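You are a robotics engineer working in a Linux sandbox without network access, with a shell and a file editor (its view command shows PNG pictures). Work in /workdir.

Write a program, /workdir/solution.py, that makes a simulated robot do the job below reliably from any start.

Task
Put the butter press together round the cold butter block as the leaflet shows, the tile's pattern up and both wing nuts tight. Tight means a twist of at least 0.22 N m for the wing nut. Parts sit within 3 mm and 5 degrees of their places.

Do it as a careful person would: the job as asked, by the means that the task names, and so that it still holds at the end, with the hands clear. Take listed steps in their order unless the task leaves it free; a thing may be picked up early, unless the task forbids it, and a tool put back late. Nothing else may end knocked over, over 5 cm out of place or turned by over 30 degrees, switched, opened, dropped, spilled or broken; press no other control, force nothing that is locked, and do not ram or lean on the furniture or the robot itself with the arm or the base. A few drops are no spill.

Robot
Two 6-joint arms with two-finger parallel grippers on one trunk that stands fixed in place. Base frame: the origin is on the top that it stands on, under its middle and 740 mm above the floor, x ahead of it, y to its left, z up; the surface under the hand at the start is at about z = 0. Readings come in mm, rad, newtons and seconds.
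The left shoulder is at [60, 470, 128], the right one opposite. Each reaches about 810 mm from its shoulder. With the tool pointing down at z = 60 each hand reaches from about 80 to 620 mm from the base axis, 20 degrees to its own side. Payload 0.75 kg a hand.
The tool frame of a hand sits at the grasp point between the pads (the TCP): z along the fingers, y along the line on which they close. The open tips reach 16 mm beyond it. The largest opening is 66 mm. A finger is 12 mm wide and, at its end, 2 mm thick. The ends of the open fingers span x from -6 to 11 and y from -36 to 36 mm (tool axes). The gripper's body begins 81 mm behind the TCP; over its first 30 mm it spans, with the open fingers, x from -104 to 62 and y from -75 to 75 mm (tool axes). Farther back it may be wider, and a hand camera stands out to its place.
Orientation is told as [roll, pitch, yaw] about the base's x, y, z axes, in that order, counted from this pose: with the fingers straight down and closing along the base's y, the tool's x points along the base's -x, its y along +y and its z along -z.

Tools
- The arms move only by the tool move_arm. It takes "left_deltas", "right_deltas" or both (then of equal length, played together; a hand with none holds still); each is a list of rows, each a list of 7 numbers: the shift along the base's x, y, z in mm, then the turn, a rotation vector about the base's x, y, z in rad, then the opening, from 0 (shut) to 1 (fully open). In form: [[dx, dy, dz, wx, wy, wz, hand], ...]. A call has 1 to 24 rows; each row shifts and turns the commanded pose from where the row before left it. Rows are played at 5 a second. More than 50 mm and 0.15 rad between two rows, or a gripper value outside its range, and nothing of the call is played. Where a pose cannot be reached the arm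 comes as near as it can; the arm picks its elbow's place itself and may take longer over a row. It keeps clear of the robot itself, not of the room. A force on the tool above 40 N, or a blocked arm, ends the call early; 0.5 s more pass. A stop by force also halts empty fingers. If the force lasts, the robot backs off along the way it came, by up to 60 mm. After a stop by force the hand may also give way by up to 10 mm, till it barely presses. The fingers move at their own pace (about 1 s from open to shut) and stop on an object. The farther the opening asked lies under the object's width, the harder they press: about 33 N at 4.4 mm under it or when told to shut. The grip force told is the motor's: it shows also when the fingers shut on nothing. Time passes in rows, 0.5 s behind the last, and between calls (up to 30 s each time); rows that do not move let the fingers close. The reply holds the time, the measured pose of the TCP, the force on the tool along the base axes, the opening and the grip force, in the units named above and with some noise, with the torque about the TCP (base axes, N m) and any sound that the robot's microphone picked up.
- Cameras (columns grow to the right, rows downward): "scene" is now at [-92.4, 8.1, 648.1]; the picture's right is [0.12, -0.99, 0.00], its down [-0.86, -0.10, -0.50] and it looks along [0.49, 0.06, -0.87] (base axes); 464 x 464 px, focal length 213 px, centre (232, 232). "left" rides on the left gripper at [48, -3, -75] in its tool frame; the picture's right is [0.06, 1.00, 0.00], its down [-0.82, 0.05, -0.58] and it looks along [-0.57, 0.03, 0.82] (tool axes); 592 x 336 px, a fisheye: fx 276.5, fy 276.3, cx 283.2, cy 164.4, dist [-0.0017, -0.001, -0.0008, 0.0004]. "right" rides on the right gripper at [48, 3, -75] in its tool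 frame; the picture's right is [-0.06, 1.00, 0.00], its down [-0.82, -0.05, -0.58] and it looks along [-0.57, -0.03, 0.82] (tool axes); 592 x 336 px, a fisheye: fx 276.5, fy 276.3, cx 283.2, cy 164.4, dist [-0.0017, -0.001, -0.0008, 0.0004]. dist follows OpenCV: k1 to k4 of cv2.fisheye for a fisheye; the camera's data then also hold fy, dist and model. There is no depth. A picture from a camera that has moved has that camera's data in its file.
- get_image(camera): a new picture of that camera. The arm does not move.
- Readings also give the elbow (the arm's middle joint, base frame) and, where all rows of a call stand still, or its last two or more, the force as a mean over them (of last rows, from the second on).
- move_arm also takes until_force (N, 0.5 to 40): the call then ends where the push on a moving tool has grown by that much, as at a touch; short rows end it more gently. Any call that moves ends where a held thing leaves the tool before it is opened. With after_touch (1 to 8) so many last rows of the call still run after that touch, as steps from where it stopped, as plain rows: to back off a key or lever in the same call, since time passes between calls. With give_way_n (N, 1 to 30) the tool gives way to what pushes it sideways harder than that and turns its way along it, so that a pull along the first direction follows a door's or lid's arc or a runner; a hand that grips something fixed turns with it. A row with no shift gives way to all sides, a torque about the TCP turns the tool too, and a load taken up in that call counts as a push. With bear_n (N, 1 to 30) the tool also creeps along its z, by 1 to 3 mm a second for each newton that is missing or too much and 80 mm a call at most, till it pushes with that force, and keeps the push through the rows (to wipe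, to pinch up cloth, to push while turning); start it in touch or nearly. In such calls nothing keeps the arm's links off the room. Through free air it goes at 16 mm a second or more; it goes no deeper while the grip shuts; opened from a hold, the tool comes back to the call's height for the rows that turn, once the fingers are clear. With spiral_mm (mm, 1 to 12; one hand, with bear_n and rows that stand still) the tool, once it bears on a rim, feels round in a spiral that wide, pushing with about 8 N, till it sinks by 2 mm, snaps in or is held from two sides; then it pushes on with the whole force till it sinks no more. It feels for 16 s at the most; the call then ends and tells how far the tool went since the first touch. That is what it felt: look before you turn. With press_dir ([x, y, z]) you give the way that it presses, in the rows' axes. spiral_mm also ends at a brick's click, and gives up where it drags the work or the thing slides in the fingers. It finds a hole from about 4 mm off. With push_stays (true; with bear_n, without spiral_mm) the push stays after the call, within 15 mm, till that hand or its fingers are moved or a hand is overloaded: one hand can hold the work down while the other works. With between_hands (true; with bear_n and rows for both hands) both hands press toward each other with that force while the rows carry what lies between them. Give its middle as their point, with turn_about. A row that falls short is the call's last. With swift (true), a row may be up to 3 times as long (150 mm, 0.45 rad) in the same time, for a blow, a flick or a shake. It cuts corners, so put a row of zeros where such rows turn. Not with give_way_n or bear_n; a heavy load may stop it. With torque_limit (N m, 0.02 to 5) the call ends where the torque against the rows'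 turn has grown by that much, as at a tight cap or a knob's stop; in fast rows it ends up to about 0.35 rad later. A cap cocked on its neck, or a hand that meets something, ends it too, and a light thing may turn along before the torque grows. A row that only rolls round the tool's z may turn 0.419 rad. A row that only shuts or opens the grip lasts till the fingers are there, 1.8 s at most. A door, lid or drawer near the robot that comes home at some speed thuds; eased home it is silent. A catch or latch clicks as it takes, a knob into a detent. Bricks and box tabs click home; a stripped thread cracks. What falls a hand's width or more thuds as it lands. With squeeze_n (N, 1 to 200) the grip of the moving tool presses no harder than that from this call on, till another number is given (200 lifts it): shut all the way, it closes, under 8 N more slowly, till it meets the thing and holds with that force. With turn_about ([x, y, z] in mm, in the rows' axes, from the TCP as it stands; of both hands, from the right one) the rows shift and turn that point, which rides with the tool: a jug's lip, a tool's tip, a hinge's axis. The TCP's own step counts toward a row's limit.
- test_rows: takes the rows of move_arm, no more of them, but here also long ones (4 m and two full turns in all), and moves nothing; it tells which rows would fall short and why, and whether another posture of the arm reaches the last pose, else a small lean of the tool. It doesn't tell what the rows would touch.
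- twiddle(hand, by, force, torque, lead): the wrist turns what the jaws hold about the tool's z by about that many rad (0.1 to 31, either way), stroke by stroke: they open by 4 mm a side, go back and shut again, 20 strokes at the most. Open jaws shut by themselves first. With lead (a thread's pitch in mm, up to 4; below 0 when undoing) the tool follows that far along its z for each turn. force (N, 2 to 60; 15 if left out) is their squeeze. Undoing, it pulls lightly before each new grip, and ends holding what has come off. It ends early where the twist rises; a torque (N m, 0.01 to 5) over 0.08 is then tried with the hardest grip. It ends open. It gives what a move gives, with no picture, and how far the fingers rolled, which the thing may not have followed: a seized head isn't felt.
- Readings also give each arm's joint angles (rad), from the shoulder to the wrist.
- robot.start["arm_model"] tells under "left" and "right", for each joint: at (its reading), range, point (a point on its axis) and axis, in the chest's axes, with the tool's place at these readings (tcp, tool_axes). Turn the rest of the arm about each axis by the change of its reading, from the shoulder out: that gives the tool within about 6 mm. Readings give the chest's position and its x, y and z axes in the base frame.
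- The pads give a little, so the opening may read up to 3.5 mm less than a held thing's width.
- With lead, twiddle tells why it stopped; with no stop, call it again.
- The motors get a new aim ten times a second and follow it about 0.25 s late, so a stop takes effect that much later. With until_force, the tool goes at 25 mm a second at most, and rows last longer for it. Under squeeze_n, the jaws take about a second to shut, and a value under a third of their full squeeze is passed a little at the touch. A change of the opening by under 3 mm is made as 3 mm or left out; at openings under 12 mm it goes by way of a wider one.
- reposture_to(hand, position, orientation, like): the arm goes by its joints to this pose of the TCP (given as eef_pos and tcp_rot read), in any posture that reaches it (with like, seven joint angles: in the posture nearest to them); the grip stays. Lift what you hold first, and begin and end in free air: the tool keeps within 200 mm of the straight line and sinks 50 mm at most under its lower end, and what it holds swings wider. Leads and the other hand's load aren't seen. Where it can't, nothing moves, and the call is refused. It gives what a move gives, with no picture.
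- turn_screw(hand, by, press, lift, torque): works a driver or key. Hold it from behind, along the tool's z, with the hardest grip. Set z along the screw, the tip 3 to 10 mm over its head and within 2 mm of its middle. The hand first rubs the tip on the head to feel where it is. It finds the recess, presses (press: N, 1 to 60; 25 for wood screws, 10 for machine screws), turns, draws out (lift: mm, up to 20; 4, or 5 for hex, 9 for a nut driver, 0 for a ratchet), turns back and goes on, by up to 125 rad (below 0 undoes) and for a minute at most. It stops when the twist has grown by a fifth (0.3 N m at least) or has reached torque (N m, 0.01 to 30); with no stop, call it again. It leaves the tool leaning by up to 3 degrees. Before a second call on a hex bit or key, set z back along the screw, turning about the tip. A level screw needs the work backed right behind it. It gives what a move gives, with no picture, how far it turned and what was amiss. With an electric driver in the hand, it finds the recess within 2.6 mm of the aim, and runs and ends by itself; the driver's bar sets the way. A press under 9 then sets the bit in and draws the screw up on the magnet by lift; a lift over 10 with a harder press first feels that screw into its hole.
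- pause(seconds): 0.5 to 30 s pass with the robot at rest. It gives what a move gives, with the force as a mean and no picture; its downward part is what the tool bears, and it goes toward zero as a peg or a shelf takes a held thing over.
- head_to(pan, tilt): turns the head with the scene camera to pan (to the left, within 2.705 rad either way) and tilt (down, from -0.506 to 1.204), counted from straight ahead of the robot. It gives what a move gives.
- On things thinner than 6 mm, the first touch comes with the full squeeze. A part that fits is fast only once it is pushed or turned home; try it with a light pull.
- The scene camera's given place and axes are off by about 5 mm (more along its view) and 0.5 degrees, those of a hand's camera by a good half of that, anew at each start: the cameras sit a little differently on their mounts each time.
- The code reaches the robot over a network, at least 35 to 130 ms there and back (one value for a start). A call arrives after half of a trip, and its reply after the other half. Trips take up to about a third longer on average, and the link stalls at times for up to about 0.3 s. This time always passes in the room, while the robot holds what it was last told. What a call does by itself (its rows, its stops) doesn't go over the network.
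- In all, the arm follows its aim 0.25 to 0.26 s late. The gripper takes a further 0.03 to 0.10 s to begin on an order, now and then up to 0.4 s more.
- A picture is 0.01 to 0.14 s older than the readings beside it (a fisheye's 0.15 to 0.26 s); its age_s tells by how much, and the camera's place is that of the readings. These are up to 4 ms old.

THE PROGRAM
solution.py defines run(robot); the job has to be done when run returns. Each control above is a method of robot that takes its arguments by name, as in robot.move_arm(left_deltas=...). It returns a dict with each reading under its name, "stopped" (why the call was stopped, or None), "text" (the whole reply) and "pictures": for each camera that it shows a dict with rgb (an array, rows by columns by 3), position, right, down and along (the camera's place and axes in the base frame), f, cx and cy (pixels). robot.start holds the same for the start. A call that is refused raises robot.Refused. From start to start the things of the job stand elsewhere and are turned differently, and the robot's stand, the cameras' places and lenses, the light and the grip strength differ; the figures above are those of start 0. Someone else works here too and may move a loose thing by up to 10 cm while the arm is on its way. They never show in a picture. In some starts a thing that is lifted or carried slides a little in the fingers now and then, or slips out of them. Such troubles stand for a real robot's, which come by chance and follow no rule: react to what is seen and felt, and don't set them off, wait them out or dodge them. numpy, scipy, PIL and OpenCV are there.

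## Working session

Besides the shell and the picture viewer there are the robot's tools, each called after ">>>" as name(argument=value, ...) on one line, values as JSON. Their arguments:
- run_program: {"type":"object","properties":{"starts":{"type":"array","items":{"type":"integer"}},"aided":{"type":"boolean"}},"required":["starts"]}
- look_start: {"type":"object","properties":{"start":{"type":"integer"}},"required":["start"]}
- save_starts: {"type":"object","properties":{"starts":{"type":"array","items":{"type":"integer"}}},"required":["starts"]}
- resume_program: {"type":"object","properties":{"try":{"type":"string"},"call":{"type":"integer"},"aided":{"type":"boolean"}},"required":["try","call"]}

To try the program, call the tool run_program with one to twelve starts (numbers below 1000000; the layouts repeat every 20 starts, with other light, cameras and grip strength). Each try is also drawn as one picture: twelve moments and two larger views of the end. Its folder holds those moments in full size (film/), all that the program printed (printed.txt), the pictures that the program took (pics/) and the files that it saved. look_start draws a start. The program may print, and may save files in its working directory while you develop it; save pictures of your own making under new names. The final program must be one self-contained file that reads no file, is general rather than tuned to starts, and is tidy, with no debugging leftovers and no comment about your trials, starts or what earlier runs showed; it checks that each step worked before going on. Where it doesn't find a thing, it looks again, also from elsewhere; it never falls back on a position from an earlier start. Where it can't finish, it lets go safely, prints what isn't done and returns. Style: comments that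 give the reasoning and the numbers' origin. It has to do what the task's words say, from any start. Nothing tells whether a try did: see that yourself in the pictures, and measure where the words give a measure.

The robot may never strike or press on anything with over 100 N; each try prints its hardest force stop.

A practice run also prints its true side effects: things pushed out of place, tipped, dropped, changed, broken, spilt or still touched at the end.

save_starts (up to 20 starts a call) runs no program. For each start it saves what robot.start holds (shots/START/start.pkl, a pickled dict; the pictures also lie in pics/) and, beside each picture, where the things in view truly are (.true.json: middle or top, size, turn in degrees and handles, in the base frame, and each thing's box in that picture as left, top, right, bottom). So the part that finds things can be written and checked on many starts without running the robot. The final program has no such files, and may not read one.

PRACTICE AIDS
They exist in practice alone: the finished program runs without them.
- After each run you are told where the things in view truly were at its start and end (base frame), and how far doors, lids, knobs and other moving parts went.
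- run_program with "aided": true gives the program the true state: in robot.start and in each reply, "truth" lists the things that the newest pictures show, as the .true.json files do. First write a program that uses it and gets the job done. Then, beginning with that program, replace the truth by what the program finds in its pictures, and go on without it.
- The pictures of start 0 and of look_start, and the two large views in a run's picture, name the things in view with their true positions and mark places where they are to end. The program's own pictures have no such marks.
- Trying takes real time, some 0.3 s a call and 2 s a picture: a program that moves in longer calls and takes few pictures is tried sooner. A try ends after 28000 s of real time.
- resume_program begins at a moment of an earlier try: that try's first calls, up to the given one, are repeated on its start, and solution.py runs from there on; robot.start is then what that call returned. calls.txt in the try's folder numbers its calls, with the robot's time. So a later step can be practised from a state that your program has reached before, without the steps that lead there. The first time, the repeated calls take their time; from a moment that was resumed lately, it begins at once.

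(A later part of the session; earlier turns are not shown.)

View /workdir/v/a.png

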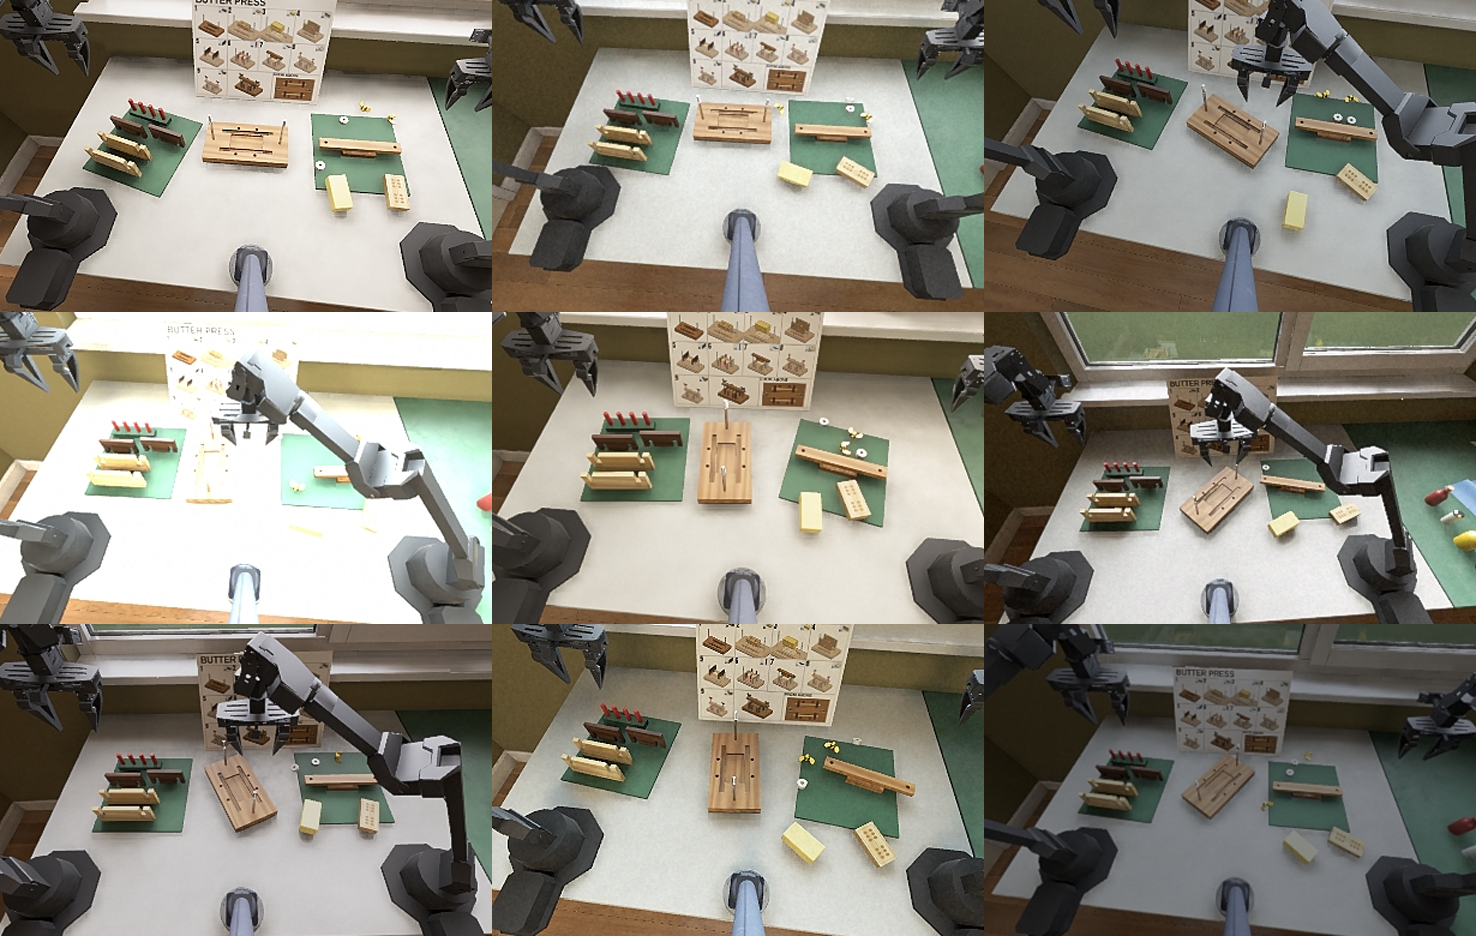

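```bash
cd /workdir; wc -l dev/*.py; cat dev/p1_arm.py
```

```text
    35 dev/aid.py
    25 dev/bun.py
    70 dev/dlib.py
    32 dev/dv.py
    39 dev/ex.py
   116 dev/fit0.py
    55 dev/harness.py
    13 dev/lg.py
     6 dev/mv.py
   175 dev/p1_arm.py
   265 dev/p2_vision.py
    64 dev/p3_parts.py
   137 dev/p4_hand.py
   254 dev/p6_job.py
     6 dev/pv.py
    13 dev/t1.py
    23 dev/t10.py
    21 dev/t11.py
     8 dev/t12.py
    24 dev/t13.py
    11 dev/t14.py
    10 dev/t15.py
    22 dev/t16.py
    14 dev/t17.py
    15 dev/t18.py
    25 dev/t19.py
    23 dev/t2.py
    19 dev/t20.py
    23 dev/t21.py
    12 dev/t22.py
    17 dev/t23.py
    18 dev/t24.py
     7 dev/t25.py
     8 dev/t26.py
    18 dev/t27.py
     3 dev/t28.py
    21 dev/t29.py
    32 dev/t3.py
     9 dev/t30.py
    25 dev/t4.py
    62 dev/t5.py
    14 dev/t6.py
    12 dev/t7.py
    12 dev/t8.py
    44 dev/t9.py
    37 dev/vis0.py
  1894 total
from collections import namedtuple

import cv2
import numpy as np
from scipy.optimize import least_squares
from scipy.spatial.transform import Rotation

# ---------------------------------------------------------------------------
# Poses: 4 x 4 matrices, in mm and rad
# ---------------------------------------------------------------------------


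def pose(rotation=np.eye(3), place=(0, 0, 0)):
    result = np.eye(4)
    result[:3, :3], result[:3, 3] = rotation, place
    return result


def shift(x=0, y=0, z=0):
    return pose(place=(x, y, z))


def turn(x=0, y=0, z=0):
    """The turn by a rotation vector."""
    return pose(cv2.Rodrigues(np.array([x, y, z], float))[0])


def nudge(step):
    """The pose for six numbers: a rotation vector and a shift."""
    return shift(*step[3:]) @ turn(*step[:3])


def six(p):
    """The inverse of nudge."""
    return np.r_[Rotation.from_matrix(p[:3, :3]).as_rotvec(), p[:3, 3]]


def inv(p):
    return pose(p[:3, :3].T, -p[:3, :3].T @ p[:3, 3])


def apply(p, points):
    return np.asarray(points, float) @ p[:3, :3].T + p[:3, 3]


def heading(p):
    return np.arctan2(p[1, 0], p[0, 0])


def slope(p):
    """The angle between a pose's z and the vertical."""
    return np.arccos(np.clip(p[2, 2], -1, 1))


def distance(a, b):
    return np.linalg.norm(a[:3, 3] - b[:3, 3])


def between(a, b, share):
    step = six(inv(a) @ b)
    return a @ nudge(share * step)


def pointing_down(yaw=0, lean=0):
    """The tool's turn when it faces along yaw, its fingers leaning ahead."""
    return turn(z=yaw) @ turn(y=np.pi - lean)


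# ---------------------------------------------------------------------------
# The arms
# ---------------------------------------------------------------------------

# Link lengths and joint ranges as in robot.start["arm_model"]. Here the
# shoulder and elbow angles count from the upright and the straight arm.
UPPER_ARM, FOREARM, WRIST_TO_TCP = 305.9, 300.0, 200.0
JOINT_LOW = np.array([-3.0, -1.55, 0.22, -2.0, 0.25, -2.98])
JOINT_HIGH = np.array([3.0, 1.38, 2.85, 2.0, 2.12, 2.98])
FULL_OPENING = 66.0
# A joint stays where it is while its command is within about 0.01 rad (the
# shoulder) or 0.006 rad (the others). These steps cross that band both ways.
TAKE_UP = np.array([0.020, 0.030, 0.016, 0.020, 0.020, 0.025])


class Arm:
    """One arm. Poses given to it and by it are true ones, as far as its joint
    offsets are known; `aim` is the command, in the robot's own terms."""

    def __init__(self, robot, side):
        self.robot, self.side = robot, side
        self.reply = robot.start
        model = robot.start["arm_model"][side]
        self.shoulder = np.add(model["point"][1], robot.start["chest position"])
        self.offsets = np.zeros(6)
        self.aim = self.read()
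        self.opening = FULL_OPENING

    def forward(self, q):
        upper = turn(z=q[0]) @ turn(y=q[1])
        fore = upper @ turn(y=q[2])
        tool = fore @ turn(z=q[3]) @ turn(y=q[4]) @ turn(z=q[5])
        tool[:3, 3] = (self.shoulder + UPPER_ARM * upper[:3, 2]
                       + FOREARM * fore[:3, 2] + WRIST_TO_TCP * tool[:3, 2])
        return tool

    def stretch(self, tool):
        """The distance from the shoulder to the wrist."""
        return np.linalg.norm(apply(tool, (0, 0, -WRIST_TO_TCP)) - self.shoulder)

    def joints(self, tool):
        """Joint angles for a pose; out of reach, those of the straight arm."""
        x, y, z = apply(tool, (0, 0, -WRIST_TO_TCP)) - self.shoulder
        cosine = (x * x + y * y + z * z - UPPER_ARM ** 2 - FOREARM ** 2) / (2 * UPPER_ARM * FOREARM)
        elbow = np.arccos(np.clip(cosine, -1, 1))
        swing = np.arctan2(y, x)
        lift = np.arctan2(np.hypot(x, y), z) - np.arctan2(
            FOREARM * np.sin(elbow), UPPER_ARM + FOREARM * np.cos(elbow))
        wrist = (turn(z=swing) @ turn(y=lift + elbow))[:3, :3].T @ tool[:3, :3]
        return np.array([swing, lift, elbow, np.arctan2(wrist[1, 2], wrist[0, 2]),
                         np.arccos(np.clip(wrist[2, 2], -1, 1)), np.arctan2(wrist[2, 1], -wrist[2, 0])])

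    def reaches(self, tool):
        q = self.joints(tool) - self.offsets
        return bool(np.all(q > JOINT_LOW) and np.all(q < JOINT_HIGH))

    def read(self):
        roll_pitch_yaw = self.reply[self.side + "_tcp_rot"]
        return pose(Rotation.from_euler("xyz", roll_pitch_yaw).as_matrix(),
                    self.reply[self.side + "_eef_pos"]) @ pointing_down()

    def true(self, read):
        return self.forward(self.joints(read) + self.offsets)

    def command(self, tool):
        return self.forward(self.joints(tool) - self.offsets)

    @property
    def tool(self):
        return self.true(self.read())

    @property
    def width(self):
        return self.reply[self.side + "_gripper_width"]

    @property
    def force(self):
        return np.array(self.reply[self.side + "_wrist_force"])

    def play(self, aims, opening=None, still=0, pace=40.0, **options):
        """Runs through commanded poses, at most `pace` mm a row, and then
        stands still for some rows. Tells why it was stopped, if it was."""
        if opening is not None:
            self.opening = float(np.clip(opening, 0, FULL_OPENING))
        rows, last = [], self.aim
        for aim in aims:
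            spin = six(aim @ inv(last))[:3]
            step = np.r_[aim[:3, 3] - last[:3, 3], spin]
            count = int(max(distance(aim, last) / pace, np.linalg.norm(spin) / 0.14)) + 1
            rows += [step / count] * count
            last = aim
        rows += [np.zeros(6)] * still
        rows = [[*map(float, row), self.opening / FULL_OPENING] for row in rows]
        self.aim = last
        for first in range(0, len(rows), 24):
            self.reply = self.robot.move_arm(**{self.side + "_deltas": rows[first:first + 24]}, **options)
            if self.reply["stopped"]:
                self.aim = self.read()
                break
        return self.reply["stopped"]

    def swing(self, start, goal):
        """Poses from one to another with all joints moving evenly, which
        stays within reach and within the joints' ranges."""
        a, b = self.joints(start), self.joints(goal)
        count = int(np.max(np.abs(b - a) / [0.06, 0.06, 0.08, 0.12, 0.12, 0.12])) + 1
        return [self.forward(a + (b - a) * (i + 1) / count) for i in range(count)]
```

```bash
cd /workdir; cat dev/p2_vision.py; cat dev/p3_parts.py
```

```text
from p1_arm import *  # DEV

# ---------------------------------------------------------------------------
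# Shapes, and fitting their edges to a picture
# ---------------------------------------------------------------------------


class Shape:
    """A solid of plates (a convex outline in x and z, counterclockwise, and its
    two faces' y) and upright cylinders (x, y, radius, z0, z1), less cuts and
    bores of the same kinds, with points strewn along its edges."""

    def __init__(self, plates=(), rounds=(), cuts=(), bores=(), lines=(), spacing=3.0):
        self.rounds = np.reshape([*rounds, *bores], (-1, 5)).astype(float)
        self.signs = np.repeat([1, -1, 1, -1], [len(plates), len(cuts), len(rounds), len(bores)])
        self.flanks, self.spacing = rounds, spacing
        faces, seams = [], []
        for outline, *sides in (*plates, *cuts):
            near, far = (np.insert(np.array(outline, float), 1, y, axis=1) for y in sides)
            along = np.roll(near, -1, axis=0) - near
            out = np.cross((0, 1, 0), along) / np.linalg.norm(along, axis=1, keepdims=True)
            planes = np.r_[np.c_[out, np.sum(out * near, 1)], [(0, -1, 0, -sides[0]), (0, 1, 0, sides[1])]]
            faces.append(np.resize(planes, (8, 4)))
            for i in range(len(near)):
                seams += [(near[i], near[i] + along[i], out[i], planes[-2, :3]),
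                          (far[i], far[i] + along[i], out[i], planes[-1, :3]), (near[i], far[i], out[i], out[i - 1])]
        self.faces = np.reshape(faces, (-1, 8, 4))
        points, ways = [], []
        for a, b, first, second in seams:
            on, way = self.strew(a, b)
            keep = self.is_edge(on, first, second)
            points.append(on[keep]), ways.append(way[keep])
        for x, y, radius, *levels in self.rounds:
            angle = np.linspace(0, 2 * np.pi, max(16, int(2 * np.pi * radius / spacing)), False)
            out = np.c_[np.cos(angle), np.sin(angle), 0 * angle]
            for z in levels:
                on = radius * out + (x, y, z)
                keep = self.is_edge(on, out, np.eye(3)[2])
                points.append(on[keep]), ways.append(np.cross(out, (0, 0, 1))[keep])
        for ends in lines:
            on, way = self.strew(*np.array(ends, float))
            points.append(on), ways.append(way)
        self.points, self.ways = np.vstack(points), np.vstack(ways)
        self.middle = (self.points.min(0) + self.points.max(0)) / 2

    def strew(self, a, b):
        length = np.linalg.norm(b - a)
        count = max(2, int(length / self.spacing))
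        share = (np.arange(count)[:, None] + 0.5) / count
        return a + share * (b - a), np.tile((b - a) / length, (count, 1))

    def across_faces(self, vectors):
        return np.tensordot(vectors, self.faces[..., :3], (1, 2))

    def holds(self, points):
        p = points[:, None]
        in_plate = np.all(self.across_faces(points) < self.faces[..., 3], axis=2)
        x, y, radius, low, high = self.rounds.T
        in_round = (np.hypot(p[..., 0] - x, p[..., 1] - y) < radius) & (p[..., 2] > low) & (p[..., 2] < high)
        return np.c_[in_plate, in_round] @ self.signs > 0

    def is_edge(self, points, a, b):
        """Of the four quarters round a true edge, one or three are solid."""
        return sum(self.holds(points + 0.1 * (i * a + j * b)) * 1 for i in (-1, 1) for j in (-1, 1)) % 2 == 1

    def hides(self, points, eye):
        """Whether the line of sight to each point runs through the solid."""
        p, ray = points[:, None], (eye - points + 1e-6)[:, None]
        outward = self.across_faces(ray[:, 0])
        cross = (self.faces[..., 3] - self.across_faces(points)) / outward
        enter, leave = np.where(outward < 0, cross, 0).max(2), np.where(outward > 0, cross, 1).min(2)
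        off, flat = p[..., :2] - self.rounds[:, :2], ray[..., :2]
        square = np.sum(flat * flat, 2)
        middle = -np.sum(off * flat, 2) / square
        half = np.sqrt(np.maximum(middle ** 2 - (np.sum(off * off, 2) - self.rounds[:, 2] ** 2) / square, 0))
        a, b = (self.rounds[:, 3] - p[..., 2]) / ray[..., 2], (self.rounds[:, 4] - p[..., 2]) / ray[..., 2]
        enter = np.c_[enter, np.maximum(middle - half, np.minimum(a, b))]
        leave = np.c_[leave, np.minimum(middle + half, np.maximum(a, b))]
        inside = np.maximum(np.minimum(leave, 1) - np.maximum(enter, 0), 0) @ self.signs
        return inside * np.linalg.norm(ray[:, 0], axis=1) > 0.3

    def edges(self, eye):
        """The edge points that an eye sees, and the way the edge runs at each."""
        points, ways = [self.points], [self.ways]
        for x, y, radius, low, high in self.flanks:
            toward = np.arctan2(eye[1] - y, eye[0] - x)
            aside = np.arccos(min(1, radius / (np.hypot(eye[0] - x, eye[1] - y) + 1e-6)))
            for angle in (toward - aside, toward + aside):
                foot = np.array([x + radius * np.cos(angle), y + radius * np.sin(angle), 0])
                on, way = self.strew(foot + (0, 0, low), foot + (0, 0, high))
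                points.append(on), ways.append(way)
        points, ways = np.vstack(points), np.vstack(ways)
        seen = ~self.hides(points, eye)
        return points[seen], ways[seen]


def sample(image, pixels, how=cv2.INTER_LINEAR):
    """The image's values at an array of pixel places (a by b by 2)."""
    return cv2.remap(image, pixels.astype(np.float32), None, how)


# A fit's pose; the share of the edges in view that agree with it; the share
# of the edges that are in view; and what it tells, as an information matrix.
Fit = namedtuple("Fit", "place score share told")


class Picture:
    """A hand camera's picture, and where the camera was."""

    def __init__(self, data, camera=np.eye(4)):
        self.camera, self.blurs = camera, {}
        self.data, self.rgb = data, np.asarray(data["rgb"], np.float32)
        self.focal = np.array([data["f"], data["fy"]])
        self.centre = np.array([data["cx"], data["cy"]])
        self.dist = data["dist"]
        # Slopes count against the brightness round them, so shade hides no edge.
        smooth = cv2.GaussianBlur(self.rgb, (0, 0), 0.7)
        gain = 20 / (cv2.GaussianBlur(self.rgb.mean(2), (0, 0), 6)[..., None] + 40)
        self.slopes = [cv2.Sobel(smooth, -1, 1, 0) * gain, cv2.Sobel(smooth, -1, 0, 1) * gain]
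        # The lens leaves the corners black, beyond about 1.06 rad from the axis.
        self.free = np.zeros(self.rgb.shape[:2], np.uint8)
        cv2.circle(self.free, tuple(map(int, self.centre)), int(1.06 * data["f"]), 1, -1)
        self.free[:3] = self.free[-3:] = self.free[:, :3] = self.free[:, -3:] = 0
        # Shapes, with their poses, that may stand in front of what is looked for.
        self.others = []

    def project(self, points):
        """Pixels of points, by OpenCV's fisheye model."""
        points = apply(inv(self.camera), points)
        radius = np.hypot(points[..., 0], points[..., 1]) + 1e-9
        angle = np.arctan2(radius, points[..., 2])
        k, square = self.dist, np.minimum(angle * angle, 1.7)
        bent = angle * (1 + square * (k[0] + square * (k[1] + square * (k[2] + square * k[3]))))
        return points[..., :2] * (bent / radius)[..., None] * self.focal + self.centre

    def cover(self, points, margin=3):
        """The free part of the picture, less the outline round these points."""
        hull = cv2.convexHull(np.rint(self.project(points)).astype(np.int32))
        free = cv2.fillConvexPoly(self.free.copy(), hull, 0)
        return cv2.polylines(free, [hull], True, 0, 2 * margin)

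    def outline(self, shape, place):
        """A shape's edge points in free view, their pixels and normals, and
        their share of all that face the camera."""
        points, ways = shape.edges((inv(place) @ self.camera)[:3, 3])
        pixels = self.project(apply(place, points))
        along = self.project(apply(place, points + 0.1 * ways)) - pixels
        along /= np.linalg.norm(along, axis=1, keepdims=True) + 1e-12
        seen = sample(self.free, pixels[None], cv2.INTER_NEAREST)[0] > 0
        for other, where in self.others:
            seen[seen] = ~other.hides(apply(inv(where) @ place, points[seen]), (inv(where) @ self.camera)[:3, 3])
        return points[seen], pixels[seen], along[seen] @ [[0, 1], [-1, 0]], seen.mean()

    def blurred(self, width):
        width = round(4 * width) / 4
        if width not in self.blurs:
            self.blurs[width] = [cv2.GaussianBlur(image, (0, 0), width) for image in self.slopes]
        return self.blurs[width]

    def match(self, pixels, normals, reach):
        """For each edge point, how far along its normal the picture has an
        edge (a near and strong one is preferred), how clear that is, and on
        which side it is brighter."""
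        steps = np.arange(-2 * reach - 1, 2 * reach + 1.1, 0.5)
        across = pixels[:, None] + steps[:, None] * normals[:, None]
        along = normals[:, None] @ [[0, 1], [-1, 0]]
        slope_across = sum(sample(image, across + offset * along, cv2.INTER_CUBIC) * normals[:, axis, None, None]
                           for offset in (-1, 0, 1) for axis, image in enumerate(self.slopes))
        strength = np.linalg.norm(slope_across, axis=2) / 3
        before, here, after = strength[:, :-2], strength[:, 1:-1], strength[:, 2:]
        merit = ((here > before) & (here >= after)) * here / (here + 10) * np.exp(-0.5 * (steps[1:-1] / reach) ** 2)
        best = np.arange(len(pixels)), merit.argmax(1)
        before, here, after, found = before[best], here[best], after[best], merit[best] > 0
        offset = steps[best[1] + 1] + found * 0.25 * (before - after) / np.minimum(before - 2 * here + after, -1e-6)
        bright_side = slope_across[best[0], best[1] + 1].sum(1) / (27 ** 0.5 * here + 1e-6)
        return offset, found * here ** 2 / (here ** 2 + 25), bright_side


def fit(pictures, shape, guess, doubt, start=None, farthest=2.5):
    """The pose near a guess at which a shape's edges lie on the pictures'.
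    `doubt` is the guess's spread: three turns and three shifts, along the
    shape's axes and about its middle."""
    # A seventh unknown is how far bright faces spill over their edges, in px.
    place, prior = guess if start is None else start, np.diag(1 / np.square([*doubt, 0.25]))
    middle = shift(*shape.middle)
    for reach in (*np.geomspace(farthest, 1, int(2 * farthest) + 1), 1):
        rows, shares = [], []
        for picture in pictures:
            points, pixels, normals, share = picture.outline(shape, place)
            shares.append(share)
            if len(points) >= 12:
                offset, clear, bright_side = picture.match(pixels, normals, reach)
                moved = picture.project(apply(place, points[:, None] + 0.01 * np.eye(3)))
                pull = np.einsum("nij,nj->ni", moved - pixels[:, None], normals) / 0.01
                # Neighbouring points err alike, so all count as 60 of 0.4 px.
                worth = np.full(len(points), min(1, 60 / len(points)) / 0.4 ** 2)
                rows.append(np.c_[offset, clear, worth, np.cross(points - shape.middle, pull), pull, -bright_side])
        if not rows:
            return Fit(guess, 0.0, 0.0, np.zeros((6, 6)))
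        (offset, clear, worth), jacobian = np.vstack(rows)[:, :3].T, np.vstack(rows)[:, 3:]
        step, away = np.zeros(7), np.r_[six(inv(guess @ middle) @ place @ middle), 0]
        for _ in range(3):
            weight = worth * clear / (1 + (2 * (offset - jacobian @ step) / reach) ** 2)
            told = jacobian.T @ (weight[:, None] * jacobian)
            step = np.linalg.solve(told + prior, jacobian.T @ (weight * offset) - prior @ away)
        place = place @ middle @ nudge(step[:6]) @ inv(middle)
    return Fit(place, float(np.mean(clear * np.exp(-(offset - jacobian @ step) ** 2))), max(shares), told[:6, :6])


def lattice(pictures, shape, guess, doubt, size=20000, tries=4):
    """Tries a lattice of poses out to twice the doubt. Returns the best few
    that differ, as (merit, pose), and the lattice's pitch in px."""
    views = []
    for picture in pictures:
        points, pixels, normals, _ = picture.outline(shape, guess)
        if len(points) >= 12:
            every = slice(None, None, len(points) * len(pictures) // 120 + 1)
            views.append((picture, points[every] - shape.middle, pixels[every], normals[every]))
    if not views:
        return [(0.0, guess)], 1.5
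    middle = guess @ shift(*shape.middle)
    # How the points move across their edges with each of the six freedoms;
    # the lattice runs along the mixes of these that move them most.
    moves = np.vstack([np.transpose([np.sum((picture.project(apply(middle @ nudge(step), points)) - pixels) * normals, 1)
                                     for step in 0.01 * np.diag(doubt)]) / 0.01
                       for picture, points, pixels, normals in views])
    _, sizes, mixes = np.linalg.svd(moves / np.sqrt(len(moves)), full_matrices=False)
    pitch = 1.5
    while np.prod(2 * np.rint(2 * sizes / pitch) + 1) > size:
        pitch *= 1.05
    grid = np.meshgrid(*[np.arange(-n, n + 1) * 2 / (n + 0.5) for n in np.rint(2 * sizes / pitch)])
    steps = np.stack(grid, -1).reshape(-1, 6) @ mixes * doubt
    spun = Rotation.from_rotvec(steps[:, :3]).as_matrix()
    merit = 0
    for picture, points, _, normals in views:
        where = picture.project(apply(middle, points @ spun.transpose(0, 2, 1) + steps[:, None, 3:]))
        strength = np.linalg.norm(sum(sample(image, where) * normals[:, axis, None]
                                      for axis, image in enumerate(picture.blurred(pitch / 2))), axis=2)
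        free = sample(picture.free, where, cv2.INTER_NEAREST)
        merit = merit + np.where(free, strength / (strength + 12 / pitch), 0.2).sum(1) / len(moves)
    found = []
    for _ in range(min(tries, len(merit))):
        best = merit.argmax()
        found.append((merit[best], middle @ nudge(steps[best]) @ shift(*-shape.middle)))
        merit[np.abs((steps - steps[best]) / doubt @ moves.T).mean(1) < 2.0] = 0
    return found, pitch


def search(pictures, shape, guess, doubt, tries=4, size=20000):
    """As fit, for a guess too rough for it."""
    starts, pitch = lattice(pictures, shape, guess, doubt, size, tries)
    return best_of(fit(pictures, shape, guess, doubt, start, pitch + 1) for _, start in starts)


def best_of(fits):
    return max(fits, key=lambda found: found.score)


def orient(pictures, shape, middle, turns, doubt, tries=5):
    """As search, for a thing that may lie in any of several ways."""
    starts = [(*found[0], pitch) for found, pitch in (
        lattice(pictures, shape, shift(*middle) @ way @ shift(*-shape.middle), doubt, 1500, 1) for way in turns)]
    starts.sort(key=lambda start: -start[0])
    return best_of(search(pictures, shape, place, np.multiply(doubt, [1, 1, 1, 0.5, 0.5, 0.5]), 2, 3000)
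                   for _, place, _ in starts[:tries])
from p2_vision import *  # DEV

# ---------------------------------------------------------------------------
# The parts. Sizes in mm, measured in the hand cameras' pictures. Each part's
# origin is under its middle, with x along its length and z up.
# ---------------------------------------------------------------------------

BOTH = (-1, 1)
BASE_TOP, FLOOR, ROD_TOP = 30.0, 22.0, 136.5
ROD_X, SLOT_Y, NOTCH_X, HOLE_X, HOLE_Y = 100.0, 34.0, 56.0, 28.0, 48.0


def box(half_x, half_y, low, high, x=0.0, y=0.0):
    return [(x - half_x, low), (x + half_x, low), (x + half_x, high), (x - half_x, high)], y - half_y, y + half_y


BASE = Shape([box(125, 68, 3, BASE_TOP)],
             rounds=[(i * ROD_X, 0, 3.8, BASE_TOP, ROD_TOP) for i in BOTH],
             cuts=[box(49.5, 25.3, FLOOR, BASE_TOP)] + [box(78.5, 6.45, FLOOR, BASE_TOP, y=i * SLOT_Y) for i in BOTH],
             bores=[(i * HOLE_X, j * HOLE_Y, 4.8, 12, BASE_TOP) for i in BOTH for j in BOTH], spacing=4)
# The tile's twelve printed ovals, as short tangents, fix its pose better than
# its pale outline does, and they show only while the pattern is up.
TILE = Shape([box(48.3, 24.6, 0.5, 20)], lines=[
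    [(i * x + 4.1 * np.cos(a + da), j * 7.5 + 4.9 * np.sin(a + da), 20) for da in (-0.12, 0.12)]
    for i in BOTH for j in BOTH for x in (12.5, 22.5, 32.5) for a in np.arange(6) * np.pi / 3])
BUTTER = Shape([box(45.1, 23.3, 0.5, 33.3)])
LONG_BOARD = Shape([box(77.9, 6, 0, 64)], cuts=[box(6.5, 6, 36, 64, x=i * NOTCH_X) for i in BOTH])
END_BOARD = Shape([box(53.8, 6, 0, 56)], cuts=[box(6.6, 6, 0, 28.8, x=i * SLOT_Y) for i in BOTH])
PEG = Shape(rounds=[(0, 0, 4.6, 0, 18), (0, 0, 6.9, 18, 61.7)], spacing=1.5)
BAR = Shape([box(48, 26.4, 0.5, 15.7), box(117.9, 16, 15.7, 30)], bores=[(i * ROD_X, 0, 4.8, 15.7, 30) for i in BOTH])
COLLAR = Shape(rounds=[(0, 0, 13, 0, 12)], bores=[(0, 0, 4.5, 0, 12)], spacing=1.5)
WING = np.array([(7, 2.6), (16.6, 5.3), (22, 13.4), (21, 24), (14, 25), (7, 13)])
NUT = Shape([(WING, -1.5, 1.5), (WING[::-1] * (-1, 1), -1.5, 1.5)], rounds=[(0, 0, 8.6, 0, 12)],
            bores=[(0, 0, 4.2, 0, 12)], spacing=1.5)

# A finger in the tool's axes, with y counted outward from its pad: the tip's
# near and far corner, and points far up the outer and the inner edge.
FINGER = np.array([[8.82, 0.34, 17.4], [-0.98, -0.11, 16.2], [18.38, 23.88, -32.6], [-20.82, 5.53, -37.39]])


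def finger(points, side, width):
    return (np.asarray(points, float) + (0, width / 2, 0)) * (1, side, 1)


def finger_edges(width):
    lines = []
    for side in BOTH:
        near, far, outer, inner = finger(FINGER, side, width)
        for a, b, first, last in ((near, outer, 0.04, 0.88), (near, far, 0.12, 0.88), (far, inner, 0.04, 1)):
            lines.append((a + first * (b - a), a + last * (b - a)))
    return Shape(lines=lines, spacing=1.5)


def mask_fingers(picture, tool, width):
    """Takes the fingers out of a picture's free part: the blade, and the boss
    and carrier behind it, which fill the picture's lower corners."""
    blade = [*FINGER, (-30, 9, -62), (-30, 40, -66), (20, 4, -48)]
    boss = [(25.5, 0, -42), (25.5, 29, -42), (25.5, 29, -56), (25.5, 0, -56), (20, 29, -36), (20, 0, -36),
            (-5, 4, -66), (0, 70, -68), (20, 50, -62)]
    for side in BOTH:
        for corners in (blade, boss):
            corners = finger(corners, side, width)
            along = corners[:, None] + np.linspace(0, 1, 5)[:, None, None, None] * (corners - corners[:, None])
            picture.free = picture.cover(apply(tool, along.reshape(-1, 3)))
```

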